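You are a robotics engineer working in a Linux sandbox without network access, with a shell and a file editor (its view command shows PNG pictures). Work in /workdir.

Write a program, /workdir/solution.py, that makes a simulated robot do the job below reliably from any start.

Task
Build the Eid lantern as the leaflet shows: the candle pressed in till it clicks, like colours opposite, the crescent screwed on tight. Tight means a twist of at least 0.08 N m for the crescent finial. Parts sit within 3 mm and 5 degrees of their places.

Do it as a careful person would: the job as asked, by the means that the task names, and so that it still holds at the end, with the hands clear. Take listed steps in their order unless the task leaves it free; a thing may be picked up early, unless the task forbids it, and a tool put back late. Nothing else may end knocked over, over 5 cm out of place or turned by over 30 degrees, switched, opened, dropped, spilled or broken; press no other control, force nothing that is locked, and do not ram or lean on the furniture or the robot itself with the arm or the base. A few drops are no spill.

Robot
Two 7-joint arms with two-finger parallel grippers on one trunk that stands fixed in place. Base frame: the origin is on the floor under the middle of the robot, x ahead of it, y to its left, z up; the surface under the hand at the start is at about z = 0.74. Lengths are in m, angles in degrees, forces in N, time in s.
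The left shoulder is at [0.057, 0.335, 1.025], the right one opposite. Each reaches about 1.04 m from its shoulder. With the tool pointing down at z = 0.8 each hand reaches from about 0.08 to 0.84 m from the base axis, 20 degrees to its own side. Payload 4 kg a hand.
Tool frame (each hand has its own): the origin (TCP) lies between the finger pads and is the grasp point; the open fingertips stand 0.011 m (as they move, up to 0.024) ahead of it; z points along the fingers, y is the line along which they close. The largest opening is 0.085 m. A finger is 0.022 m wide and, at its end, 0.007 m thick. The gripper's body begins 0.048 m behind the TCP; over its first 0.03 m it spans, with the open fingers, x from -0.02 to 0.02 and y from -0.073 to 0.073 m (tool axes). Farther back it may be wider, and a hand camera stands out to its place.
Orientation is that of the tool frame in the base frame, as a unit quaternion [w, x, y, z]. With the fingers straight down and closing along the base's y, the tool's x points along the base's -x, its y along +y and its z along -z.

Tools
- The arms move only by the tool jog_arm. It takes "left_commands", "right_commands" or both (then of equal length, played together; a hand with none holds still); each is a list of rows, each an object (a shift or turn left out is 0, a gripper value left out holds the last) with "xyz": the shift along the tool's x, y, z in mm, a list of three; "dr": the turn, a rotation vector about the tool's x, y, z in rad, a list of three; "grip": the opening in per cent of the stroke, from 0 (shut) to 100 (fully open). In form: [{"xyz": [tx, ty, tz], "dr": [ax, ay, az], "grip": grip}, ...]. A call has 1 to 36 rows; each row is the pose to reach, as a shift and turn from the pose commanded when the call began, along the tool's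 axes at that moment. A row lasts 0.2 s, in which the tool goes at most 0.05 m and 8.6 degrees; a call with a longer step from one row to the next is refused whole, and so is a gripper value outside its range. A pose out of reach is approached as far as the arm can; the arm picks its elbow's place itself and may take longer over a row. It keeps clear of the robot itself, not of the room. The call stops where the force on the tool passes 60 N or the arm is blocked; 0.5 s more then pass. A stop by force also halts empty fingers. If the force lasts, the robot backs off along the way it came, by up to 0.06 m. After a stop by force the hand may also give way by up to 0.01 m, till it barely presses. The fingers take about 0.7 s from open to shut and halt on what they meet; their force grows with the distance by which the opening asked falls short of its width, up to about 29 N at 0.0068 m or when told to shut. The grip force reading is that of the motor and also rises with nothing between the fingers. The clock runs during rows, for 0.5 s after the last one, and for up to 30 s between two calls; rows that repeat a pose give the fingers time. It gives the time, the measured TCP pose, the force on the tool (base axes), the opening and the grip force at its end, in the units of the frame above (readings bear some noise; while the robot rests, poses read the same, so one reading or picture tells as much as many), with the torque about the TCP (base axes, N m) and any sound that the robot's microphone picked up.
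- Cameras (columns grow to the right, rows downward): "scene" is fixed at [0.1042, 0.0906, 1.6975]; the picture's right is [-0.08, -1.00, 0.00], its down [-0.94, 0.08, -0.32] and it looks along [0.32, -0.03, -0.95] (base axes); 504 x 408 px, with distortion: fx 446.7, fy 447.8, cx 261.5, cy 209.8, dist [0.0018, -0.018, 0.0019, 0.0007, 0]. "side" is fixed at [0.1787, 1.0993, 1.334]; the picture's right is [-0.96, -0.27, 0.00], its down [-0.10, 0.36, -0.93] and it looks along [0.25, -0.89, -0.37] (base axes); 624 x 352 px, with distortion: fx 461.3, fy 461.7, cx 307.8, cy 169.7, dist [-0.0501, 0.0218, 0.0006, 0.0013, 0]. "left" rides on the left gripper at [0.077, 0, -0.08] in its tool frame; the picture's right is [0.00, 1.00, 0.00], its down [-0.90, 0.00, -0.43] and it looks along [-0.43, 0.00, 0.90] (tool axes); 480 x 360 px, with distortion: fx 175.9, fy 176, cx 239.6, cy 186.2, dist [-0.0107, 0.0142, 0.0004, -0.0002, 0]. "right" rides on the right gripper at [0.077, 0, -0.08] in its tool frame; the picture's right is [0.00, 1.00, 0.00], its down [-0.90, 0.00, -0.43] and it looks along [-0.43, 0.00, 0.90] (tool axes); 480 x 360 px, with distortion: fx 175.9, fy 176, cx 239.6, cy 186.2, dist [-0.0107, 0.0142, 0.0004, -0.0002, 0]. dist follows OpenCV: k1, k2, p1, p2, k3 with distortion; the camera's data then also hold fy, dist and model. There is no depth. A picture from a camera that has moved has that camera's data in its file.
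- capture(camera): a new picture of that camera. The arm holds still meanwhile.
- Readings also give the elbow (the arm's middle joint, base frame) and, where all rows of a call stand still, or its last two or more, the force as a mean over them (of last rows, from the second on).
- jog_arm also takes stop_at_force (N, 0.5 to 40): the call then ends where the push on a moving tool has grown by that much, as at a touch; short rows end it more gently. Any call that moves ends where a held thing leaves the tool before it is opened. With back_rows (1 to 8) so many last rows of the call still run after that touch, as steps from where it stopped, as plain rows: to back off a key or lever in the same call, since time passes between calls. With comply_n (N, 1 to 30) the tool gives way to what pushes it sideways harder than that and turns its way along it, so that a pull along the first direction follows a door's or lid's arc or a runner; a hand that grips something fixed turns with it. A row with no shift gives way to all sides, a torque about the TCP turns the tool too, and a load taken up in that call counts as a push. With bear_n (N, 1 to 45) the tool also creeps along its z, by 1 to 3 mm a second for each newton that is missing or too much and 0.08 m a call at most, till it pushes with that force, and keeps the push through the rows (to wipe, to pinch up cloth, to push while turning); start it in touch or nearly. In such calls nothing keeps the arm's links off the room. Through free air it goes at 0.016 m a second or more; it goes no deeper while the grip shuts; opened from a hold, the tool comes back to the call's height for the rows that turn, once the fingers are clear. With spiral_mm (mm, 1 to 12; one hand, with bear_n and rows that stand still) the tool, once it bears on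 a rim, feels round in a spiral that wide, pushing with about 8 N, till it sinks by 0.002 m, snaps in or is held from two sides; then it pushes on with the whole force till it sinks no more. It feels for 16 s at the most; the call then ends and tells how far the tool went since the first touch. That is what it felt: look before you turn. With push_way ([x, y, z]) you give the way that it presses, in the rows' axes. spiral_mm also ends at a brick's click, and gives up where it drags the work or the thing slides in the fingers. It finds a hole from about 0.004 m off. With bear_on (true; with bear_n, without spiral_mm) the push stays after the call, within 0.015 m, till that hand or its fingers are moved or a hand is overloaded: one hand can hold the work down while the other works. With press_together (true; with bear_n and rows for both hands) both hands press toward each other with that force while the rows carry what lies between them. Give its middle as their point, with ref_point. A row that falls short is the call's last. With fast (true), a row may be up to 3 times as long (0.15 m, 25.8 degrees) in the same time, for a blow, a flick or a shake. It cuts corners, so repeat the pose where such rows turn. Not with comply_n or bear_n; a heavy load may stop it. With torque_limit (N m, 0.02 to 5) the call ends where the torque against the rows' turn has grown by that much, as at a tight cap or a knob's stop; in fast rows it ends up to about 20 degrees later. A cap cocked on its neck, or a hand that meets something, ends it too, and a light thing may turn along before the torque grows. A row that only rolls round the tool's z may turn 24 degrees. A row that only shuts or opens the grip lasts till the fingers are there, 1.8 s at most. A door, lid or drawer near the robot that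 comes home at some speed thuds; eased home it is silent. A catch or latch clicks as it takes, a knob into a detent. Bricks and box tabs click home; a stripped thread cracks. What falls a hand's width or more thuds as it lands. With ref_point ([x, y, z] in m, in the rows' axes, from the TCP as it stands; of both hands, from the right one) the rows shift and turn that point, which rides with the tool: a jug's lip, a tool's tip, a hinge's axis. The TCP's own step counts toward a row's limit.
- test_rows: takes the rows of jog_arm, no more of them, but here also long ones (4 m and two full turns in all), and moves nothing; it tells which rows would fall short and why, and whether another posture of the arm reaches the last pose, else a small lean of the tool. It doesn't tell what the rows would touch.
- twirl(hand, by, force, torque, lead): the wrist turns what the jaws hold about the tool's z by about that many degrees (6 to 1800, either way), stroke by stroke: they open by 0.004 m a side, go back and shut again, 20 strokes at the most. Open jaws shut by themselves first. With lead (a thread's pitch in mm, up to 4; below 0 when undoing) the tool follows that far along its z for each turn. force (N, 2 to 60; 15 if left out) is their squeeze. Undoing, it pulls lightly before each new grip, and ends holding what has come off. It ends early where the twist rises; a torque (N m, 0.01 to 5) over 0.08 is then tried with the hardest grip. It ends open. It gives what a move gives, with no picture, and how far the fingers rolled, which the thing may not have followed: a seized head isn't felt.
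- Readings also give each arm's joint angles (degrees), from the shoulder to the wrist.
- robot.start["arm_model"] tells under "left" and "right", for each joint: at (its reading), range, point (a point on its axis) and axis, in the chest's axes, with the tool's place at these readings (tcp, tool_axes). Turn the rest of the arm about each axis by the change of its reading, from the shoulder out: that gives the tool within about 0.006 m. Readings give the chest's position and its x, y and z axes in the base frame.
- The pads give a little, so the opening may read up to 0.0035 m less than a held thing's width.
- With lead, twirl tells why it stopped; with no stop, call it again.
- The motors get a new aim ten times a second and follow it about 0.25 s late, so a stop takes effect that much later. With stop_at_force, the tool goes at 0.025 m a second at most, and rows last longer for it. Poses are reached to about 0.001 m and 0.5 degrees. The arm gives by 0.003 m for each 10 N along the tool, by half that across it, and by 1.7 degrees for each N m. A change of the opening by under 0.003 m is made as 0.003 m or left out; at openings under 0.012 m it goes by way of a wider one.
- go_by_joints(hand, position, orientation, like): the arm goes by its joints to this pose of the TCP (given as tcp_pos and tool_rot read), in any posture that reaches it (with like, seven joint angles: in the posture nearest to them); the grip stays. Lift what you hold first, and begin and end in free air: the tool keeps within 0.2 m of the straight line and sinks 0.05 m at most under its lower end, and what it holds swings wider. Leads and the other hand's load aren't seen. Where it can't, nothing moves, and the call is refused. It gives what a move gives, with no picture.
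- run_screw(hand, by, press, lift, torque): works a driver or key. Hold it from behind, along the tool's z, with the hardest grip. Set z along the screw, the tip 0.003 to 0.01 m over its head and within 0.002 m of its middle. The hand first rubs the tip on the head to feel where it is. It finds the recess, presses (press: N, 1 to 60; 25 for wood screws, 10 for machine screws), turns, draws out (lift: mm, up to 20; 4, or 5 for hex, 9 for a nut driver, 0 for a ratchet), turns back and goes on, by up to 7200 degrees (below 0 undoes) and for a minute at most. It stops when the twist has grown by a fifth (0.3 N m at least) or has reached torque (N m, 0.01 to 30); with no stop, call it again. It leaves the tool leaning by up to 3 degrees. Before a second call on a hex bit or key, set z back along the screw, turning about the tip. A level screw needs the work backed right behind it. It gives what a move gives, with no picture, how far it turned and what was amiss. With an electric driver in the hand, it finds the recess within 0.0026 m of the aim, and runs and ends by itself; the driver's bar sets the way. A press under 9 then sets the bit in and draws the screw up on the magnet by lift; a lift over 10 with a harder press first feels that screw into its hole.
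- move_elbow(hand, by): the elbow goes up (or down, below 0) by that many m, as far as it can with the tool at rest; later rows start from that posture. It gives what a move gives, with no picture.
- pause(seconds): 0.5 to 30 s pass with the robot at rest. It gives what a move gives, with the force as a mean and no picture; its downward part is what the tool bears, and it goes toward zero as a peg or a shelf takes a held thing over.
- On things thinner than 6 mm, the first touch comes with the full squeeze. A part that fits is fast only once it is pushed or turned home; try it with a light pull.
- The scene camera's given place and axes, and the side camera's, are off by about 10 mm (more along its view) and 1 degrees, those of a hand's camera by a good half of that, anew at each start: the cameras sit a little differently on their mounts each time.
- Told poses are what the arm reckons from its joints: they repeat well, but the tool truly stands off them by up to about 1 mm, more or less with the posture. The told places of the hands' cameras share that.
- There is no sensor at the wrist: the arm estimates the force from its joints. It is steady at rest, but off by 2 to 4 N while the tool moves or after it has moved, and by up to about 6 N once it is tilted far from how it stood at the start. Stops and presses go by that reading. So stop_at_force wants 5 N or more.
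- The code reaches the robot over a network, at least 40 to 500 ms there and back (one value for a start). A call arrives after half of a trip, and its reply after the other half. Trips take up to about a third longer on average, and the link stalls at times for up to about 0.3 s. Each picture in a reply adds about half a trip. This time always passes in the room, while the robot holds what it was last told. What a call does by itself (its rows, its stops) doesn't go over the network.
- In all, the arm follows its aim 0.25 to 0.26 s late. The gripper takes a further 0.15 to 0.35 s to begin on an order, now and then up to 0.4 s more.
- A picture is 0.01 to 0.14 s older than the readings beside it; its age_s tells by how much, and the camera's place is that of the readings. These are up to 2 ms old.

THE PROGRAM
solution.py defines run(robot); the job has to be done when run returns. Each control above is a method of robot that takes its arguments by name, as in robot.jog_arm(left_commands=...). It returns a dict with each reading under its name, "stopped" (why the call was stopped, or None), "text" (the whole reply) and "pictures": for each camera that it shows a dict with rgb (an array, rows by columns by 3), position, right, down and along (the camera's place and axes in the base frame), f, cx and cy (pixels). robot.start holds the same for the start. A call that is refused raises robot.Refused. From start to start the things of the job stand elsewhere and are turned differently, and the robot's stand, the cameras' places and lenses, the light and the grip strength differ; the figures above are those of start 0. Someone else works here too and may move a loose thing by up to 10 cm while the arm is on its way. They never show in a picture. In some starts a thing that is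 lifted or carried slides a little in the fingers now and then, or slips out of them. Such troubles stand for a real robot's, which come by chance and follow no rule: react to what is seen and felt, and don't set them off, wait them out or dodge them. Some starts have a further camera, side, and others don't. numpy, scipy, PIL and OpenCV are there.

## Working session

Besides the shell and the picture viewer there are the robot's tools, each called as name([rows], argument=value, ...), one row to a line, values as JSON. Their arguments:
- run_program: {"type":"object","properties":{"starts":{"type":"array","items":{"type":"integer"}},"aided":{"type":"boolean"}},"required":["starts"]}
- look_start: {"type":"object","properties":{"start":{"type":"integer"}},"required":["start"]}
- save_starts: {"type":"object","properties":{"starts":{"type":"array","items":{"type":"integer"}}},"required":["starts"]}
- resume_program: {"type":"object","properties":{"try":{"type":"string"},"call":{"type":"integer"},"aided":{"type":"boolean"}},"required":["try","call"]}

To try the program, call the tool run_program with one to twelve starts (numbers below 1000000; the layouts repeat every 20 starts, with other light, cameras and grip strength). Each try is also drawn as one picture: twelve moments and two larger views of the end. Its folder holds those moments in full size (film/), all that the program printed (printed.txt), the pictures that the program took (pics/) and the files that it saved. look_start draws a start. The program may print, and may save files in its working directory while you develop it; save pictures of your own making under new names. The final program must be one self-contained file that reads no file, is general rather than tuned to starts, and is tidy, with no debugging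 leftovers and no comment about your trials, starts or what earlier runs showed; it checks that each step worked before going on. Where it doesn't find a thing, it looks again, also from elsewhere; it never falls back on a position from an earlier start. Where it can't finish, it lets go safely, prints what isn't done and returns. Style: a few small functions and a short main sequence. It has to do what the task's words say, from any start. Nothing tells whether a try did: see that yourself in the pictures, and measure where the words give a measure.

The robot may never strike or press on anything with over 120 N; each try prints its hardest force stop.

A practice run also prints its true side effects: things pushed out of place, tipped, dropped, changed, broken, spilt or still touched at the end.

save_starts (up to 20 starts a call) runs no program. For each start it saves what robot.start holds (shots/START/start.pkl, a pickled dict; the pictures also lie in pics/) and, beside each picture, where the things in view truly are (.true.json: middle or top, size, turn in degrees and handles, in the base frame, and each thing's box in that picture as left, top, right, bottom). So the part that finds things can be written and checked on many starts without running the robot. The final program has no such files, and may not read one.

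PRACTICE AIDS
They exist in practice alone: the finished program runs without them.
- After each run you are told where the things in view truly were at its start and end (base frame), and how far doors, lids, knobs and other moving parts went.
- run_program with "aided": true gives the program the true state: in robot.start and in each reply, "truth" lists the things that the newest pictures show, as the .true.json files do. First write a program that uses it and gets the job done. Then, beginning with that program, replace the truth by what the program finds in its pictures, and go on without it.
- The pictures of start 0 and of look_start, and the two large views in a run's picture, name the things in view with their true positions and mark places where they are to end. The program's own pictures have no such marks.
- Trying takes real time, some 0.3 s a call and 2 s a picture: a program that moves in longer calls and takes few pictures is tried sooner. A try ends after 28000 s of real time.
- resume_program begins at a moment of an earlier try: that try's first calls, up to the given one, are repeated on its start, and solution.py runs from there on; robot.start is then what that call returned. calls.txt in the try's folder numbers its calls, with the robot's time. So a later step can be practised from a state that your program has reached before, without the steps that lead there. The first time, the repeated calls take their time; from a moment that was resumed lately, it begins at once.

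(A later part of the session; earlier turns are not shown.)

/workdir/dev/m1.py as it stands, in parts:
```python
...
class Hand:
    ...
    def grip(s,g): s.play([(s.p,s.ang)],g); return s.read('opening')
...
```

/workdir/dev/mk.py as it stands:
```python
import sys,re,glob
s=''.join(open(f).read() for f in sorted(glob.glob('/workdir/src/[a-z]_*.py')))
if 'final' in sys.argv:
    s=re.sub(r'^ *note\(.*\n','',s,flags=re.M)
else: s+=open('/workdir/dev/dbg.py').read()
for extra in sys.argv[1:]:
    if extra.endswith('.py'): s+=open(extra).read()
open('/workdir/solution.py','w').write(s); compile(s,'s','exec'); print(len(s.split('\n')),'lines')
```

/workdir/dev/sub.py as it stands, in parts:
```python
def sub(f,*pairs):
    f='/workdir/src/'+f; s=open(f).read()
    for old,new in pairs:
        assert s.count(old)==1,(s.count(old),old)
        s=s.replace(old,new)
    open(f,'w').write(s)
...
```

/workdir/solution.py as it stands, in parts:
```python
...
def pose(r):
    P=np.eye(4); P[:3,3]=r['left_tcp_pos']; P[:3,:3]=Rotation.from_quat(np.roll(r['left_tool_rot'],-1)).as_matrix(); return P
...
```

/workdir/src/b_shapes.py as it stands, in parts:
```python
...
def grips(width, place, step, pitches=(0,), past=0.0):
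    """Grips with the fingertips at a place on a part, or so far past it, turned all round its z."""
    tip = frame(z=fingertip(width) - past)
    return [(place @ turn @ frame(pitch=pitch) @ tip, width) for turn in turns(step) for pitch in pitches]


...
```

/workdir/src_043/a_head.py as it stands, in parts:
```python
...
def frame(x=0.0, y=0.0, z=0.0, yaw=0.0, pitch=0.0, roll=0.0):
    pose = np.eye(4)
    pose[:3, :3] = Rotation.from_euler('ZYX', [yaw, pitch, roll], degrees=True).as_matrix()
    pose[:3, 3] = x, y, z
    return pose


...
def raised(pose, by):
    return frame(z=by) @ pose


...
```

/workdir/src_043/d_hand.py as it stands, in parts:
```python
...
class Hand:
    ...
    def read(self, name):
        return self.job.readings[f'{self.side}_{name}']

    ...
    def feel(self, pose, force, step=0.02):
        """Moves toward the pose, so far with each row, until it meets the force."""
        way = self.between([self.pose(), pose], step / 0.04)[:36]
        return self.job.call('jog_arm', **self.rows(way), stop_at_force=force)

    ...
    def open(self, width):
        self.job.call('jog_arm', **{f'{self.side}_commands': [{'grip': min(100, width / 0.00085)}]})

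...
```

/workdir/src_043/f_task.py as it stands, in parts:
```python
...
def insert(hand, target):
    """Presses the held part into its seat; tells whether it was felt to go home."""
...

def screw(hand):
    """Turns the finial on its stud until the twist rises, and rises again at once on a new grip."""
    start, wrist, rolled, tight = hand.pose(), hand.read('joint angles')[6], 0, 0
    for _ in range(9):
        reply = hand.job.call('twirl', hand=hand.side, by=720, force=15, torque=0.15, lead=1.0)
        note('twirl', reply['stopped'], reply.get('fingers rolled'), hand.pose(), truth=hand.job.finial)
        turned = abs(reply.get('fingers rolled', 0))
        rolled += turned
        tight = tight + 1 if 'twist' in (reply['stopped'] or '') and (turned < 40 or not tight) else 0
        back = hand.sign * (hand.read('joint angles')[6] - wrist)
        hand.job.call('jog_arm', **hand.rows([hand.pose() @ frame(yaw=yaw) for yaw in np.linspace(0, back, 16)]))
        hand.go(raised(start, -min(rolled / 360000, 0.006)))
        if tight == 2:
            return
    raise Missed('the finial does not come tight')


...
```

```bash
cd /workdir && cp sol_043.py solution.py; sed -e 's/| right_tcp_pos.*right_elbow: [^|]*|/|/' -e 's/| chest position.*\]\]//' runs/044_start69/printed.txt | cut -c1-520; python3 - <<'E'
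import glob,cv2,numpy as np
fs=sorted(glob.glob('/workdir/runs/044_start69/pics/*left.png')); print(fs)
ims=[cv2.resize(cv2.imread(f)[::-1,::-1][60:240,150:330],(450,450),interpolation=cv2.INTER_CUBIC) for f in fs][-8:]
while len(ims)%4: ims.append(0*ims[0])
cv2.imwrite('/workdir/v/m.png',np.vstack([np.hstack(ims[k:k+4]) for k in range(0,len(ims),4)]))
E
```

```text
start time: 689.9 | left_tcp_pos: [0.5167, 0.0059, 0.9667] | left_tool_rot: [0.001, 0.866, -0.5, 0.0] | left_contact_force: [-1.1, -1.2, 1.6] | left_torque: [0.1, 0.09, -0.17] | left_opening: 0.0261 | left_finger_force: 26.0 | left_joint angles: [9.8, 49.4, -58.7, 66.2, 40.6, 84.2, -1.6] | left_elbow: [0.373, 0.284, 1.303] | left joints allow a turn about the tool's z of: [190.0, -230.0]  | stopped in row 4 (left hand): the force on the tool changed by as much as was asked; the commanded pose now lies on the 
    {'name': 'lantern roof', 'centre': [0.517, 0.006, 0.902], 'size': [0.108, 0.108, 0.065], 'yaw': 180.0, 'tilt': 0, 'foot_top_z': [0.87, 0.935]}
    {'name': 'crescent finial', 'centre': [0.517, 0.006, 0.951], 'size': [0.028, 0.026, 0.038], 'yaw': 118.0, 'tilt': 0, 'foot_top_z': [0.932, 0.97]}
cap taken
    {'name': 'lantern roof', 'centre': [0.517, 0.006, 0.903], 'size': [0.108, 0.108, 0.065], 'yaw': 180.0, 'tilt': 0, 'foot_top_z': [0.87, 0.935]}
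    {'name': 'crescent finial', 'centre': [0.517, 0.006, 0.951], 'size': [0.028, 0.026, 0.038], 'yaw': 118.0, 'tilt': 0, 'foot_top_z': [0.932, 0.97]}
twirl time: 738.8 | left_tcp_pos: [0.517, 0.0069, 0.9729] | left_tool_rot: [0.002, 0.905, -0.425, 0.005] | left_contact_force: [-1.1, -0.8, -1.4] | left_mean force: [-1.34, -0.41, -0.11] | left_torque: [0.04, -0.09, -0.35] | left_opening: 0.0039 | left_finger_force: 23.7 | left_joint angles: [22.1, 39.5, -25.8, 67.0, 16.5, 76.4, 3.9] | left_elbow: [0.308, 0.236, 1.351]  | fingers rolled: 530.0 | strokes: 4 | stopped: the grip shut on nothing
    {'name': 'lantern roof', 'centre': [0.517, 0.008, 0.903], 'size': [0.108, 0.108, 0.065], 'yaw': 179.0, 'tilt': 0, 'foot_top_z': [0.87, 0.935]}
    {'name': 'crescent finial', 'centre': [0.517, 0.008, 0.95], 'size': [0.028, 0.026, 0.038], 'yaw': -50.0, 'tilt': 0, 'foot_top_z': [0.931, 0.969]}
cap taken
    {'name': 'lantern roof', 'centre': [0.517, 0.008, 0.903], 'size': [0.108, 0.108, 0.065], 'yaw': 179.0, 'tilt': 0, 'foot_top_z': [0.87, 0.935]}
    {'name': 'crescent finial', 'centre': [0.517, 0.008, 0.95], 'size': [0.028, 0.026, 0.038], 'yaw': -50.0, 'tilt': 0, 'foot_top_z': [0.931, 0.969]}
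back time: 743.8 | left_tcp_pos: [0.5172, 0.0053, 0.9728] | left_tool_rot: [0.002, 0.867, -0.499, 0.003] | left_contact_force: [-0.6, 3.1, 10.4] | left_torque: [-0.31, 0.11, -0.14] | left_opening: 0.0039 | left_finger_force: 24.3 | left_joint angles: [21.4, 40.2, -27.7, 66.3, 17.8, 77.2, 12.6] | left_elbow: [0.3129, 0.2379, 1.348] | left joints allow a turn about the tool's z of: [180.0, -230.0] 
    {'name': 'lantern roof', 'centre': [0.517, 0.007, 0.902], 'size': [0.108, 0.108, 0.065], 'yaw': 180.0, 'tilt': 0, 'foot_top_z': [0.87, 0.935]}
    {'name': 'crescent finial', 'centre': [0.517, 0.007, 0.95], 'size': [0.028, 0.026, 0.038], 'yaw': -60.0, 'tilt': 0, 'foot_top_z': [0.931, 0.969]}
cap taken
    {'name': 'lantern roof', 'centre': [0.517, 0.007, 0.902], 'size': [0.108, 0.108, 0.065], 'yaw': 180.0, 'tilt': 0, 'foot_top_z': [0.87, 0.935]}
    {'name': 'crescent finial', 'centre': [0.517, 0.007, 0.95], 'size': [0.028, 0.026, 0.038], 'yaw': -60.0, 'tilt': 0, 'foot_top_z': [0.931, 0.969]}
twirl time: 809.0 | left_tcp_pos: [0.5169, 0.007, 0.973] | left_tool_rot: [0.0, 0.867, -0.498, -0.005] | left_contact_force: [-1.9, 0.6, -0.8] | left_mean force: [-1.96, 0.67, -0.82] | left_torque: [0.01, -0.17, -0.11] | left_opening: 0.0129 | left_finger_force: 0.1 | left_joint angles: [27.2, 38.9, -15.7, 65.6, 9.9, 77.3, 17.9] | left_elbow: [0.296, 0.2149, 1.3531]  | fingers rolled: 720.0 | strokes: 6
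    {'name': 'lantern roof', 'centre': [0.517, 0.008, 0.902], 'size': [0.108, 0.108, 0.065], 'yaw': -180.0, 'tilt': 0, 'foot_top_z': [0.87, 0.935]}
    {'name': 'crescent finial', 'centre': [0.517, 0.008, 0.95], 'size': [0.028, 0.026, 0.038], 'yaw': -59.0, 'tilt': 0, 'foot_top_z': [0.931, 0.969]}
cap taken
    {'name': 'lantern roof', 'centre': [0.517, 0.008, 0.902], 'size': [0.108, 0.108, 0.065], 'yaw': -180.0, 'tilt': 0, 'foot_top_z': [0.87, 0.935]}
    {'name': 'crescent finial', 'centre': [0.517, 0.008, 0.95], 'size': [0.028, 0.026, 0.038], 'yaw': -59.0, 'tilt': 0, 'foot_top_z': [0.931, 0.969]}
back time: 814.1 | left_tcp_pos: [0.517, 0.0055, 0.9706] | left_tool_rot: [0.0, 0.866, -0.499, 0.006] | left_contact_force: [-1.4, 1.1, 7.5] | left_torque: [0.09, -0.07, -0.21] | left_opening: 0.0137 | left_finger_force: 1.2 | left_joint angles: [27.2, 38.1, -15.7, 67.4, 10.1, 75.0, 17.7] | left_elbow: [0.293, 0.217, 1.357] | left joints allow a turn about the tool's z of: [180.0, -230.0] 
    {'name': 'lantern roof', 'centre': [0.518, 0.006, 0.903], 'size': [0.108, 0.108, 0.065], 'yaw': -180.0, 'tilt': 0, 'foot_top_z': [0.87, 0.935]}
    {'name': 'crescent finial', 'centre': [0.518, 0.006, 0.95], 'size': [0.028, 0.026, 0.038], 'yaw': -67.0, 'tilt': 0, 'foot_top_z': [0.931, 0.969]}
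cap taken
    {'name': 'lantern roof', 'centre': [0.518, 0.006, 0.903], 'size': [0.108, 0.108, 0.065], 'yaw': -180.0, 'tilt': 0, 'foot_top_z': [0.87, 0.935]}
    {'name': 'crescent finial', 'centre': [0.518, 0.006, 0.95], 'size': [0.028, 0.026, 0.038], 'yaw': -67.0, 'tilt': 0, 'foot_top_z': [0.931, 0.969]}
twirl time: 872.7 | left_tcp_pos: [0.5179, 0.0081, 0.9729] | left_tool_rot: [0.001, 0.868, -0.497, 0.006] | left_contact_force: [-1.4, 0.7, -2.5] | left_mean force: [-1.52, 0.62, -2.53] | left_torque: [-0.15, -0.12, -0.26] | left_opening: 0.0129 | left_finger_force: 0.1 | left_joint angles: [28.4, 37.5, -12.7, 67.6, 8.0, 74.9, 19.1] | left_elbow: [0.287, 0.2137, 1.3591]  | fingers rolled: 720.0 | strokes: 6
    {'name': 'lantern roof', 'centre': [0.517, 0.008, 0.902], 'size': [0.108, 0.108, 0.065], 'yaw': 180.0, 'tilt': 0, 'foot_top_z': [0.87, 0.935]}
    {'name': 'crescent finial', 'centre': [0.517, 0.008, 0.95], 'size': [0.028, 0.026, 0.038], 'yaw': -59.0, 'tilt': 0, 'foot_top_z': [0.931, 0.969]}
cap taken
    {'name': 'lantern roof', 'centre': [0.517, 0.008, 0.902], 'size': [0.108, 0.108, 0.065], 'yaw': 180.0, 'tilt': 0, 'foot_top_z': [0.87, 0.935]}
    {'name': 'crescent finial', 'centre': [0.517, 0.008, 0.95], 'size': [0.028, 0.026, 0.038], 'yaw': -59.0, 'tilt': 0, 'foot_top_z': [0.931, 0.969]}
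back time: 877.9 | left_tcp_pos: [0.5182, 0.0061, 0.9705] | left_tool_rot: [0.002, 0.866, -0.5, 0.001] | left_contact_force: [-3.1, 2.4, 12.5] | left_torque: [-0.12, -0.12, -0.23] | left_opening: 0.0137 | left_finger_force: 1.2 | left_joint angles: [28.5, 38.3, -12.8, 66.6, 8.0, 75.7, 19.4] | left_elbow: [0.2909, 0.2109, 1.3562] | left joints allow a turn about the tool's z of: [180.0, -230.0] 
    {'name': 'lantern roof', 'centre': [0.518, 0.007, 0.902], 'size': [0.108, 0.108, 0.065], 'yaw': 180.0, 'tilt': 0, 'foot_top_z': [0.87, 0.935]}
    {'name': 'crescent finial', 'centre': [0.518, 0.007, 0.95], 'size': [0.028, 0.026, 0.038], 'yaw': -69.0, 'tilt': 0, 'foot_top_z': [0.931, 0.969]}
cap taken
    {'name': 'lantern roof', 'centre': [0.518, 0.008, 0.902], 'size': [0.108, 0.108, 0.065], 'yaw': 180.0, 'tilt': 0, 'foot_top_z': [0.87, 0.935]}
    {'name': 'crescent finial', 'centre': [0.518, 0.007, 0.95], 'size': [0.028, 0.026, 0.038], 'yaw': -69.0, 'tilt': 0, 'foot_top_z': [0.931, 0.969]}
['/workdir/runs/044_start69/pics/399_left.png', '/workdir/runs/044_start69/pics/402_left.png', '/workdir/runs/044_start69/pics/405_left.png', '/workdir/runs/044_start69/pics/408_left.png', '/workdir/runs/044_start69/pics/411_left.png', '/workdir/runs/044_start69/pics/414_left.png', '/workdir/runs/044_start69/pics/417_left.png']
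```

View /workdir/v/m.png

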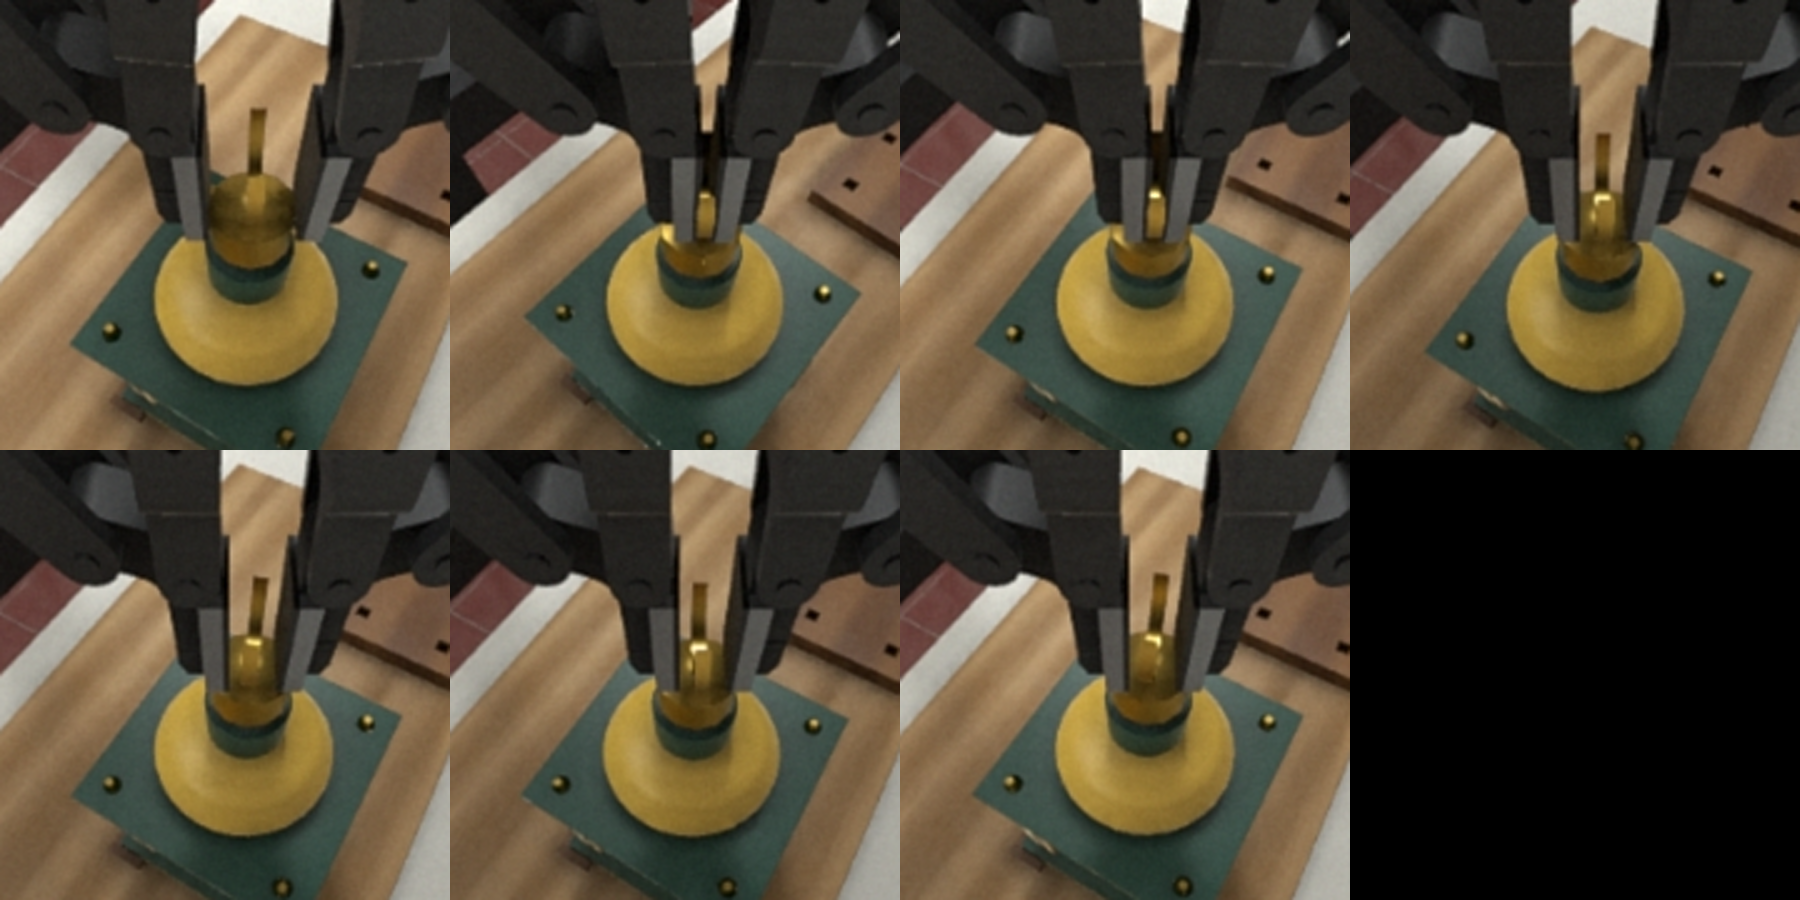

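```bash
cd /workdir && grep -h -i "twirl" runs/0[23]*/log.txt runs/04[01]*/log.txt 2>/dev/null | cut -c1-260 | tail -40; grep -n "note(" src/f_task.py
```

```text
 526 #70 twirl None 720 [0.5 -1.0 956.9 60.0 -0.5 0.4]  TRUE [0.0 0.0 949.0] y64.0 t0
 583 #70 twirl None 720 [-3.1 -0.8 955.0 59.7 0.2 -0.6]  TRUE [0.0 0.0 947.0] y69.0 t0
 639 #70 twirl None 720 [-1.6 0.7 951.6 59.7 0.1 -0.1]  TRUE [0.0 0.0 945.0] y74.0 t0
 657 #70 twirl the twist at the wrist rose to the torque asked for 11 [-0.4 1.3 952.7 -140.1 0.0 0.0]  TRUE [-1.0 0.0 945.0] y57.0 t0
 674 #70 twirl the twist at the wrist rose to the torque asked for 2 [0.1 -0.9 952.1 -128.8 -0.0 -0.3]  TRUE [0.0 0.0 945.0] y58.0 t0
 633 #76 twirl None 720 [3.3 0.3 958.1 -60.7 -0.0 -0.5]  TRUE [0.0 1.0 949.0] y-55.0 t0
 698 #76 twirl None 720 [-0.1 -0.2 956.0 119.7 -0.5 -1.0]  TRUE [0.0 1.0 947.0] y-47.0 t0
 764 #76 twirl None 720 [0.9 0.3 954.4 119.1 -0.1 -1.1]  TRUE [0.0 1.0 945.0] y-41.0 t0
 783 #76 twirl the twist at the wrist rose to the torque asked for 12 [1.0 -0.8 952.0 95.4 0.1 -0.2]  TRUE [0.0 0.0 945.0] y-60.0 t0
 801 #76 twirl the twist at the wrist rose to the torque asked for 12 [0.3 -1.7 952.2 99.6 0.1 -0.6]  TRUE [0.0 0.0 945.0] y-60.0 t0
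 621 #74 twirl None 720 [-0.7 2.1 956.0 -59.7 -0.5 -0.4]  TRUE [0.0 1.0 949.0] y-61.0 t0
 676 #74 twirl None 720 [-1.8 2.5 955.8 -59.8 -0.3 -0.1]  TRUE [0.0 1.0 947.0] y-54.0 t0
 730 #74 twirl None 720 [1.0 -0.6 952.8 -60.0 -0.6 0.2]  TRUE [0.0 1.0 945.0] y-47.0 t0
 748 #74 twirl the twist at the wrist rose to the torque asked for 12 [-0.1 -0.5 952.2 97.3 0.0 -0.2]  TRUE [0.0 0.0 945.0] y-65.0 t0
 765 #74 twirl the twist at the wrist rose to the torque asked for 2 [-0.3 -0.4 952.0 110.3 0.3 -0.5]  TRUE [0.0 0.0 945.0] y-66.0 t0
 521 #72 twirl None 720 [-1.0 2.0 956.8 59.7 0.6 -0.1]  TRUE [0.0 1.0 949.0] y-118.0 t0
 578 #72 twirl None 720 [-1.0 -0.1 955.9 59.4 -0.8 -0.5]  TRUE [0.0 0.0 947.0] y-114.0 t0
 635 #72 twirl None 720 [-1.0 0.6 953.1 59.7 -0.7 -0.6]  TRUE [0.0 1.0 945.0] y-109.0 t0
 653 #72 twirl the twist at the wrist rose to the torque asked for 12 [0.0 1.7 952.1 -136.9 -0.2 -0.2]  TRUE [0.0 0.0 945.0] y-123.0 t0
 670 #72 twirl the twist at the wrist rose to the torque asked for 2 [-0.2 1.8 952.2 -128.2 -0.2 -0.1]  TRUE [0.0 0.0 945.0] y-122.0 t0
 683 #75 twirl None 720 [-1.8 4.3 957.7 59.6 0.4 0.2]  TRUE [0.0 1.0 949.0] y-116.0 t0
 739 #75 twirl None 720 [0.2 2.9 955.0 59.6 -0.2 -0.6]  TRUE [0.0 1.0 947.0] y-111.0 t0
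 796 #75 twirl None 720 [-1.2 1.2 951.7 59.7 0.5 0.3]  TRUE [0.0 0.0 945.0] y-106.0 t0
 814 #75 twirl the twist at the wrist rose to the torque asked for 11 [0.1 0.9 951.7 -140.6 0.3 -0.1]  TRUE [0.0 0.0 945.0] y-121.0 t0
 833 #75 twirl the twist at the wrist rose to the torque asked for 8 [0.1 1.1 951.8 -138.4 0.1 -0.2]  TRUE [0.0 0.0 945.0] y-122.0 t0
 597 #76 twirl None 720 [-1.1 -0.0 956.0 -60.1 0.2 0.6]  TRUE [-1.0 1.0 949.0] y-62.0 t0
 652 #76 twirl None 720 [0.1 1.8 953.7 -60.2 0.0 0.0]  TRUE [-1.0 1.0 947.0] y-56.0 t0
 706 #76 twirl None 720 [-0.0 -0.2 952.7 -59.7 -0.1 0.3]  TRUE [-1.0 0.0 945.0] y-49.0 t0
 724 #76 twirl the twist at the wrist rose to the torque asked for 12 [-0.4 -1.4 951.2 97.7 0.2 -0.3]  TRUE [-1.0 0.0 945.0] y-66.0 t0
 741 #76 twirl the twist at the wrist rose to the torque asked for 2 [-0.9 -0.4 951.5 110.4 0.3 -0.4]  TRUE [-1.0 0.0 945.0] y-66.0 t0
 756 #88 twirl None 720 [0.1 -0.6 957.0 60.0 -0.1 -0.5]  TRUE [0.0 0.0 949.0] y64.0 t0
 811 #88 twirl None 720 [-0.9 -1.8 955.2 58.9 -0.2 -0.6]  TRUE [0.0 -1.0 947.0] y68.0 t0
 868 #88 twirl None 720 [-2.4 -0.0 952.9 60.0 -0.3 -0.6]  TRUE [0.0 0.0 945.0] y74.0 t0
 886 #88 twirl the twist at the wrist rose to the torque asked for 12 [-1.3 -1.7 952.8 -138.2 -0.3 -0.1]  TRUE [0.0 0.0 945.0] y58.0 t0
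 903 #88 twirl the twist at the wrist rose to the torque asked for 2 [-0.1 -1.2 952.7 -127.2 -0.0 -0.5]  TRUE [0.0 0.0 945.0] y58.0 t0
 911 #106 twirl None 720 [-2.0 -0.7 958.3 -60.5 -0.3 0.7]  TRUE [-1.0 0.0 949.0] y-58.0 t0
 966 #106 twirl None 720 [-1.1 1.0 956.9 -60.1 0.0 0.9]  TRUE [-2.0 0.0 947.0] y-53.0 t0
1021 #106 twirl None 720 [-1.7 -0.1 954.9 -60.1 -0.2 0.8]  TRUE [-1.0 0.0 945.0] y-47.0 t0
1038 #106 twirl the twist at the wrist rose to the torque asked for 12 [-2.2 0.4 953.9 100.3 0.0 -0.3]  TRUE [-1.0 0.0 945.0] y-63.0 t0
1056 #106 twirl the twist at the wrist rose to the torque asked for 9 [-1.8 -0.2 953.4 100.9 -0.1 -0.2]  TRUE [-1.0 0.0 945.0] y-64.0 t0
42:    note('at grip', score, inverse(before) @ seen)
64:    note('gripped', hand.read('opening'), grip @ hand.held)
92:    note('hold', score, inverse(hand.pose() @ hand.held) @ pose, truth=part)
103:    note('lower', height * 1000, inverse(target) @ hand.pose() @ hand.held, bool(reply['stopped']), 'snap' in reply['text'], hand.read('contact_force'), truth=hand.part)
112:    note('base now', score, raised(seen @ inverse(pose) @ job.base, -FLOOR))
142:        note('RIM')
157:        note('PUSH AGAIN')
200:            note('plan', part.name, hand.side, width, start, end)
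239:        note('held out', score, inverse(pose) @ seen, truth=part)
297:                    note('shove', hand.side, way, length, stroke[0])
302:                    note('shoved', inverse(stroke[-1]) @ hand.pose(), hand.read('contact_force'))
314:        note('twirl', reply['stopped'], reply.get('fingers rolled'), hand.pose(), truth=hand.job.finial)
331:    note('pins', np.array([100 * np.mean([view.match(PIN, pose, 0.002) for view in views]) for pose in beside]))
365:            note('MISS', miss)
```

```bash
cd /workdir && python3 - <<'E'
import sys; sys.path.insert(0,'dev')
from sub import *
sub('f_task.py',
('''def screw(hand):
    """Turns the finial on its stud until the twist rises, and rises again at once on a new grip."""
    start, wrist, rolled, tight = hand.pose(), hand.read('joint angles')[6], 0, 0
''','''def deepen_grip(hand, target):
    """Brings the fingers down round the finial's nut again if it has slid in them, lest they slip onto the crescent."""
    slid = (hand.pose() - target @ hand.part.grips[0][0])[2, 3]
    if slid > 0.003:
        hand.open(hand.width + ROOM)
        hand.feel(raised(hand.pose(), -slid), 8, 0.004)


def screw(hand):
    """Turns the finial on its stud until the twist rises, and rises again at once on a new grip."""
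    start, wrist, rolled, tight = hand.pose(), hand.read('joint angles')[6], 0, 0
'''),
('''        back = hand.sign * (hand.read('joint angles')[6] - wrist)
''','''        if hand.read('opening') < hand.width + 0.004:
            hand.open(hand.width + ROOM)
        back = hand.sign * (hand.read('joint angles')[6] - wrist)
'''),
('''        screw(hand)
''','''        deepen_grip(hand, target)
        screw(hand)
'''))
E
cat > dev/x_screw.py <<'E'


def run(robot):
    import time
    robot.start['pictures'] = {s: robot.capture(camera=s)['pictures'][s] for s in ('left', 'right')}
    job = Job(robot)
    hand = job.hands[0]
    hand.origin, hand.part, hand.width = frame(0.517, 0.007), job.finial, 0.026
    call = job.call
    def logged(name, **a):
        r = call(name, **a)
        fin = [t for t in r.get('truth', []) if 'finial' in t['name']]
        print(name, r['time'], r['left_tcp_pos'], r['left_opening'], r['stopped'], r.get('fingers rolled'),
              [(t['centre'], t['yaw'], t['tilt']) for t in fin])
        return r
    job.call = logged
    deepen_grip(hand, frame(z=0.932))
    job.call('capture', camera='left')
    screw(hand)
    hand.open(0.044)
    hand.go(raised(hand.pose(), 0.08))
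E
python3 dev/mk.py final dev/x_screw.py; awk 'length>120' solution.py
```

```text
1322 lines
```

resume_program(try="043_start69", call=353, aided=true)

```text
start 69: the program crashed; ended at 693 s after 5 calls; force stops 0; side effects: none; picture: runs/045_start69/film.png
truly, at the start (base frame, m): corner post middle [0.522, 0.277, 0.812], turned -90.0 degrees; corner post middle [0.522, 0.212, 0.812], turned -90.0 degrees; corner post middle [0.592, 0.277, 0.812], turned -90.0 degrees; corner post middle [0.592, 0.212, 0.812], turned -90.0 degrees; red window pane middle [0.522, -0.163, 0.797], turned -90.0 degrees; blue window pane middle [0.522, -0.263, 0.797], turned -90.0 degrees; red window pane middle [0.592, -0.263, 0.797], turned -90.0 degrees; blue window pane middle [0.592, -0.163, 0.797], turned -90.0 degrees; lantern roof middle [0.365, 0.233, 0.778], turned 140.0 degrees; battery candle middle [0.456, -0.139, 0.764], turned -152.0 degrees; crescent finial middle [0.302, -0.181, 0.753], turned -37.0 degrees; lantern base middle [0.517, 0.007, 0.759], turned -90.0 degrees; lantern jig middle [0.477, 0.007, 0.751], turned -90.0 degrees
truly, at the end (base frame, m): corner post middle [0.557, 0.048, 0.816], turned -179.0 degrees; corner post middle [0.558, -0.034, 0.816], turned 0.0 degrees; corner post middle [0.475, 0.048, 0.816], turned -90.0 degrees; corner post middle [0.475, -0.034, 0.816], turned -91.0 degrees; blue window pane middle [0.516, -0.034, 0.817], turned -180.0 degrees; red window pane middle [0.476, 0.007, 0.817], turned -90.0 degrees; lantern roof middle [0.517, 0.007, 0.902], turned -180.0 degrees; crescent finial middle [0.517, 0.007, 0.951], turned 118.0 degrees; lantern base middle [0.517, 0.007, 0.759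], turned -90.0 degrees; lantern jig middle [0.476, 0.007, 0.751], turned -90.0 degrees; leaflet middle [0.81, -0.086, 0.873], turned -98.0 degrees
jog_arm 691.6 [0.5167, 0.0059, 0.9667] 0.0445 None None [([0.517, 0.007, 0.951], 118.0, 0)]
jog_arm 692.8 [0.5169, 0.0055, 0.9577] 0.0445 None None [([0.517, 0.007, 0.951], 118.0, 0)]
Traceback (most recent call last):
  File "solution.py", line 1318, in run
    job.call('capture', camera='left')
    ~~~~~~~~^^^^^^^^^^^^^^^^^^^^^^^^^^
  File "solution.py", line 1313, in logged
    print(name, r['time'], r['left_tcp_pos'], r['left_opening'], r['stopped'], r.get('fingers rolled'),
                ~^^^^^^^^
KeyError: 'time'
```

```bash
cd /workdir && sed -i "/job.call('capture', camera='left')/d" dev/x_screw.py && python3 dev/mk.py final dev/x_screw.py
```

```text
1321 lines
```

resume_program(try="043_start69", call=353, aided=true)

```text
start 69: the program ran to its end; ended at 924 s after 21 calls; force stops 0; side effects: none; picture: runs/046_start69/film.png
truly, at the start (base frame, m): corner post middle [0.522, 0.277, 0.812], turned -90.0 degrees; corner post middle [0.522, 0.212, 0.812], turned -90.0 degrees; corner post middle [0.592, 0.277, 0.812], turned -90.0 degrees; corner post middle [0.592, 0.212, 0.812], turned -90.0 degrees; red window pane middle [0.522, -0.163, 0.797], turned -90.0 degrees; blue window pane middle [0.522, -0.263, 0.797], turned -90.0 degrees; red window pane middle [0.592, -0.263, 0.797], turned -90.0 degrees; blue window pane middle [0.592, -0.163, 0.797], turned -90.0 degrees; lantern roof middle [0.365, 0.233, 0.778], turned 140.0 degrees; battery candle middle [0.456, -0.139, 0.764], turned -152.0 degrees; crescent finial middle [0.302, -0.181, 0.753], turned -37.0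 degrees; lantern base middle [0.517, 0.007, 0.759], turned -90.0 degrees; lantern jig middle [0.477, 0.007, 0.751], turned -90.0 degrees
truly, at the end (base frame, m): corner post middle [0.558, 0.048, 0.816], turned 180.0 degrees; corner post middle [0.557, -0.034, 0.816], turned 0.0 degrees; corner post middle [0.476, 0.049, 0.816], turned -90.0 degrees; corner post middle [0.475, -0.033, 0.816], turned -90.0 degrees; blue window pane middle [0.516, -0.034, 0.817], turned 180.0 degrees; red window pane middle [0.475, 0.008, 0.817], turned -90.0 degrees; lantern roof middle [0.516, 0.007, 0.902], turned -180.0 degrees; crescent finial middle [0.516, 0.007, 0.945], turned 118.0 degrees; lantern base middle [0.516, 0.007, 0.759], turned -91.0 degrees; lantern jig middle [0.476, 0.007, 0.751], turned -90.0 degrees; leaflet middle [0.81, -0.086, 0.873], turned -98.0 degrees
jog_arm 691.6 [0.5167, 0.0059, 0.9667] 0.0445 None None [([0.517, 0.007, 0.951], 118.0, 0)]
jog_arm 692.8 [0.5169, 0.0055, 0.9577] 0.0445 None None [([0.517, 0.007, 0.951], 118.0, 0)]
twirl 752.3 [0.5175, 0.007, 0.9573] 0.0394 None 720.0 [([0.517, 0.007, 0.949], 123.0, 0)]
jog_arm 756.1 [0.5177, 0.0066, 0.9573] 0.0394 None None [([0.517, 0.007, 0.949], 123.0, 0)]
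jog_arm 757.2 [0.5167, 0.0057, 0.9551] 0.0394 None None [([0.517, 0.007, 0.949], 123.0, 0)]
twirl 818.3 [0.5164, 0.0058, 0.9563] 0.0386 None 720.0 [([0.517, 0.007, 0.947], 129.0, 0)]
jog_arm 822.1 [0.517, 0.0063, 0.956] 0.0386 None None [([0.517, 0.007, 0.947], 129.0, 0)]
jog_arm 823.2 [0.5168, 0.0052, 0.9537] 0.0386 None None [([0.517, 0.007, 0.947], 129.0, 0)]
twirl 882.7 [0.5144, 0.0074, 0.9534] 0.0386 None 720.0 [([0.517, 0.007, 0.945], 135.0, 0)]
jog_arm 886.4 [0.515, 0.0075, 0.9542] 0.0386 None None [([0.517, 0.007, 0.945], 135.0, 0)]
jog_arm 887.8 [0.5166, 0.0056, 0.9515] 0.0386 None None [([0.517, 0.007, 0.945], 135.0, 0)]
twirl 899.8 [0.517, 0.005, 0.9515] 0.0386 the twist at the wrist rose to the torque asked for 12.0 [([0.516, 0.007, 0.945], 117.0, 0)]
jog_arm 903.5 [0.5173, 0.0053, 0.9521] 0.0386 None None [([0.516, 0.007, 0.945], 117.0, 0)]
jog_arm 904.7 [0.5169, 0.005, 0.9512] 0.0386 None None [([0.516, 0.007, 0.945], 117.0, 0)]
twirl 916.4 [0.5166, 0.0047, 0.9517] 0.0386 the twist at the wrist rose to the torque asked for 2.0 [([0.516, 0.007, 0.945], 118.0, 0)]
jog_arm 920.2 [0.5162, 0.0048, 0.9517] 0.0386 None None [([0.516, 0.007, 0.945], 118.0, 0)]
jog_arm 921.4 [0.5172, 0.0049, 0.9518] 0.0386 None None [([0.516, 0.007, 0.945], 118.0, 0)]
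jog_arm 922.4 [0.5173, 0.0053, 0.9518] 0.0441 None None [([0.516, 0.007, 0.945], 118.0, 0)]
jog_arm 923.5 [0.5166, 0.0053, 1.0319] 0.0441 None None [([0.516, 0.007, 0.945], 118.0, 0)]
```

```bash
cd /workdir && python3 dev/mk.py final && python3 dev/lint.py; awk 'length>120' solution.py; diff sol_043.py solution.py; cp solution.py sol_047.py; cp -r src src_047
```

```text
1301 lines
unused globals ['run']
undefined top i
undefined top j
undefined top turn
undefined top colour
undefined top yaw
undefined top y
undefined top x
1200a1201,1208
> def deepen_grip(hand, target):
>     """Brings the fingers down round the finial's nut again if it has slid in them, lest they slip onto the crescent."""
>     slid = (hand.pose() - target @ hand.part.grips[0][0])[2, 3]
>     if slid > 0.003:
>         hand.open(hand.width + ROOM)
>         hand.feel(raised(hand.pose(), -slid), 8, 0.004)
> 
> 
1208a1217,1218
>         if hand.read('opening') < hand.width + 0.004:
>             hand.open(hand.width + ROOM)
1242a1253
>         deepen_grip(hand, target)
```

run_program(starts=[70,71,72,73], aided=false)

```text
start 70: the program ran to its end; ended at 739 s after 312 calls; force stops 0; side effects: none; picture: runs/047_start70/film.png
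truly, at the start (base frame, m): corner post middle [0.422, 0.377, 0.812], turned -90.0 degrees; corner post middle [0.422, 0.312, 0.812], turned -90.0 degrees; corner post middle [0.492, 0.377, 0.812], turned -90.0 degrees; corner post middle [0.492, 0.312, 0.812], turned -90.0 degrees; red window pane middle [0.422, -0.063, 0.797], turned -90.0 degrees; blue window pane middle [0.422, -0.163, 0.797], turned -90.0 degrees; red window pane middle [0.492, -0.163, 0.797], turned -90.0 degrees; blue window pane middle [0.492, -0.063, 0.797], turned -90.0 degrees; lantern roof middle [0.285, 0.171, 0.778], turned -89.0 degrees; battery candle middle [0.269, -0.01, 0.764], turned -59.0 degrees; crescent finial middle [0.279, -0.095, 0.759], turned 47.0 degrees; leaflet middle [0.691, 0.002, 0.873], turned -83.0 degrees; lantern base middle [0.417, 0.107, 0.759], turned -90.0 degrees; lantern jig middle [0.377, 0.107, 0.751], turned -90.0 degrees
truly, at the end (base frame, m): corner post middle [0.458, 0.148, 0.816], turned -90.0 degrees; corner post middle [0.457, 0.066, 0.816], turned -90.0 degrees; corner post middle [0.376, 0.148, 0.816], turned -90.0 degrees; corner post middle [0.375, 0.066, 0.816], turned -90.0 degrees; red window pane middle [0.458, 0.107, 0.817], turned -90.0 degrees; blue window pane middle [0.417, 0.066, 0.817], turned -180.0 degrees; red window pane middle [0.375, 0.107, 0.817], turned -90.0 degrees; blue window pane middle [0.417, 0.148, 0.817], turned -180.0 degrees; lantern roof middle [0.417, 0.107, 0.902], turned -90.0 degrees; battery candle middle [0.417, 0.107, 0.785], turned -54.0 degrees; crescent finial middle [0.417, 0.107, 0.945], turned 61.0 degrees
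The lantern is built.

start 71: the program ran to its end; ended at 863 s after 333 calls; force stops 0; side effects: none; picture: runs/047_start71/film.png
truly, at the start (base frame, m): corner post middle [0.472, 0.277, 0.812], turned -90.0 degrees; corner post middle [0.472, 0.212, 0.812], turned -90.0 degrees; corner post middle [0.542, 0.277, 0.812], turned -90.0 degrees; corner post middle [0.542, 0.212, 0.812], turned -90.0 degrees; red window pane middle [0.472, -0.163, 0.797], turned -90.0 degrees; blue window pane middle [0.472, -0.263, 0.797], turned -90.0 degrees; red window pane middle [0.542, -0.263, 0.797], turned -90.0 degrees; blue window pane middle [0.542, -0.163, 0.797], turned -90.0 degrees; lantern roof middle [0.321, 0.053, 0.778], turned -65.0 degrees; battery candle middle [0.261, -0.199, 0.762], turned -3.0 degrees; crescent finial middle [0.389, -0.128, 0.759], turned -43.0 degrees; lantern base middle [0.467, 0.007, 0.759], turned -90.0 degrees; lantern jig middle [0.427, 0.007, 0.751], turned -90.0 degrees; leaflet middle [0.755, 0.106, 0.873], turned -101.0 degrees
truly, at the end (base frame, m): corner post middle [0.509, 0.047, 0.816], turned -91.0 degrees; corner post middle [0.508, -0.035, 0.816], turned -90.0 degrees; corner post middle [0.426, 0.049, 0.816], turned -90.0 degrees; corner post middle [0.426, -0.034, 0.816], turned -90.0 degrees; red window pane middle [0.508, 0.007, 0.817], turned -90.0 degrees; blue window pane middle [0.467, -0.034, 0.817], turned 179.0 degrees; red window pane middle [0.426, 0.008, 0.817], turned -91.0 degrees; blue window pane middle [0.468, 0.048, 0.817], turned 179.0 degrees; lantern roof middle [0.467, 0.007, 0.903], turned -91.0 degrees; battery candle middle [0.467, 0.007, 0.785],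 turned -70.0 degrees; crescent finial middle [0.467, 0.007, 0.945], turned -60.0 degrees
The lantern is built.

start 72: the program ran to its end; ended at 738 s after 300 calls; force stops 0; side effects: none; picture: runs/047_start72/film.png
truly, at the start (base frame, m): corner post middle [0.422, 0.277, 0.812], turned -90.0 degrees; corner post middle [0.422, 0.212, 0.812], turned -90.0 degrees; corner post middle [0.492, 0.277, 0.812], turned -90.0 degrees; corner post middle [0.492, 0.212, 0.812], turned -90.0 degrees; red window pane middle [0.422, -0.163, 0.797], turned -90.0 degrees; blue window pane middle [0.422, -0.263, 0.797], turned -90.0 degrees; red window pane middle [0.492, -0.263, 0.797], turned -90.0 degrees; blue window pane middle [0.492, -0.163, 0.797], turned -90.0 degrees; lantern roof middle [0.265, 0.242, 0.778], turned -103.0 degrees; battery candle middle [0.383, -0.134, 0.764], turned 78.0 degrees; crescent finial middle [0.299, -0.028, 0.759], turned -35.0 degrees; lantern base middle [0.417, 0.007, 0.759], turned -90.0 degrees; lantern jig middle [0.377, 0.007, 0.751], turned -90.0 degrees; leaflet middle [0.717, 0.141, 0.873], turned -83.0 degrees
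truly, at the end (base frame, m): corner post middle [0.458, 0.048, 0.816], turned 180.0 degrees; corner post middle [0.457, -0.034, 0.816], turned -91.0 degrees; corner post middle [0.376, 0.049, 0.816], turned -91.0 degrees; corner post middle [0.375, -0.033, 0.816], turned -90.0 degrees; red window pane middle [0.458, 0.006, 0.817], turned -91.0 degrees; blue window pane middle [0.416, -0.034, 0.817], turned 180.0 degrees; red window pane middle [0.375, 0.008, 0.817], turned -91.0 degrees; blue window pane middle [0.418, 0.048, 0.817], turned 179.0 degrees; lantern roof middle [0.417, 0.007, 0.902], turned -90.0 degrees; battery candle middle [0.417, 0.007, 0.785], turned -47.0 degrees; crescent finial middle [0.417, 0.007, 0.945], turned -121.0 degrees
The lantern is built.

start 73: the program ran to its end; ended at 895 s after 359 calls; force stops 0; side effects: none; picture: runs/047_start73/film.png
truly, at the start (base frame, m): corner post middle [0.472, 0.227, 0.812], turned -90.0 degrees; corner post middle [0.472, 0.162, 0.812], turned -90.0 degrees; corner post middle [0.542, 0.227, 0.812], turned -90.0 degrees; corner post middle [0.542, 0.162, 0.812], turned -90.0 degrees; red window pane middle [0.472, -0.213, 0.797], turned -90.0 degrees; blue window pane middle [0.472, -0.313, 0.797], turned -90.0 degrees; red window pane middle [0.542, -0.313, 0.797], turned -90.0 degrees; blue window pane middle [0.542, -0.213, 0.797], turned -90.0 degrees; lantern roof middle [0.319, 0.236, 0.778], turned -123.0 degrees; battery candle middle [0.391, -0.336, 0.764], turned 153.0 degrees; crescent finial middle [0.36, 0.009, 0.759], turned -64.0 degrees; lantern base middle [0.467, -0.043, 0.759], turned -90.0 degrees; lantern jig middle [0.427, -0.043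, 0.751], turned -90.0 degrees; leaflet middle [0.749, -0.087, 0.873], turned -90.0 degrees
truly, at the end (base frame, m): corner post middle [0.508, -0.003, 0.816], turned 180.0 degrees; corner post middle [0.507, -0.085, 0.816], turned -90.0 degrees; corner post middle [0.426, -0.002, 0.816], turned -90.0 degrees; corner post middle [0.425, -0.084, 0.816], turned -91.0 degrees; red window pane middle [0.508, -0.044, 0.817], turned -91.0 degrees; blue window pane middle [0.466, -0.084, 0.817], turned 179.0 degrees; red window pane middle [0.426, -0.043, 0.817], turned -91.0 degrees; blue window pane middle [0.467, -0.002, 0.817], turned 179.0 degrees; lantern roof middle [0.467, -0.043, 0.902], turned -90.0 degrees; battery candle middle [0.467, -0.043, 0.785], turned -112.0 degrees; crescent finial middle [0.467, -0.043, 0.945], turned -61.0 degrees
The lantern is built.
```

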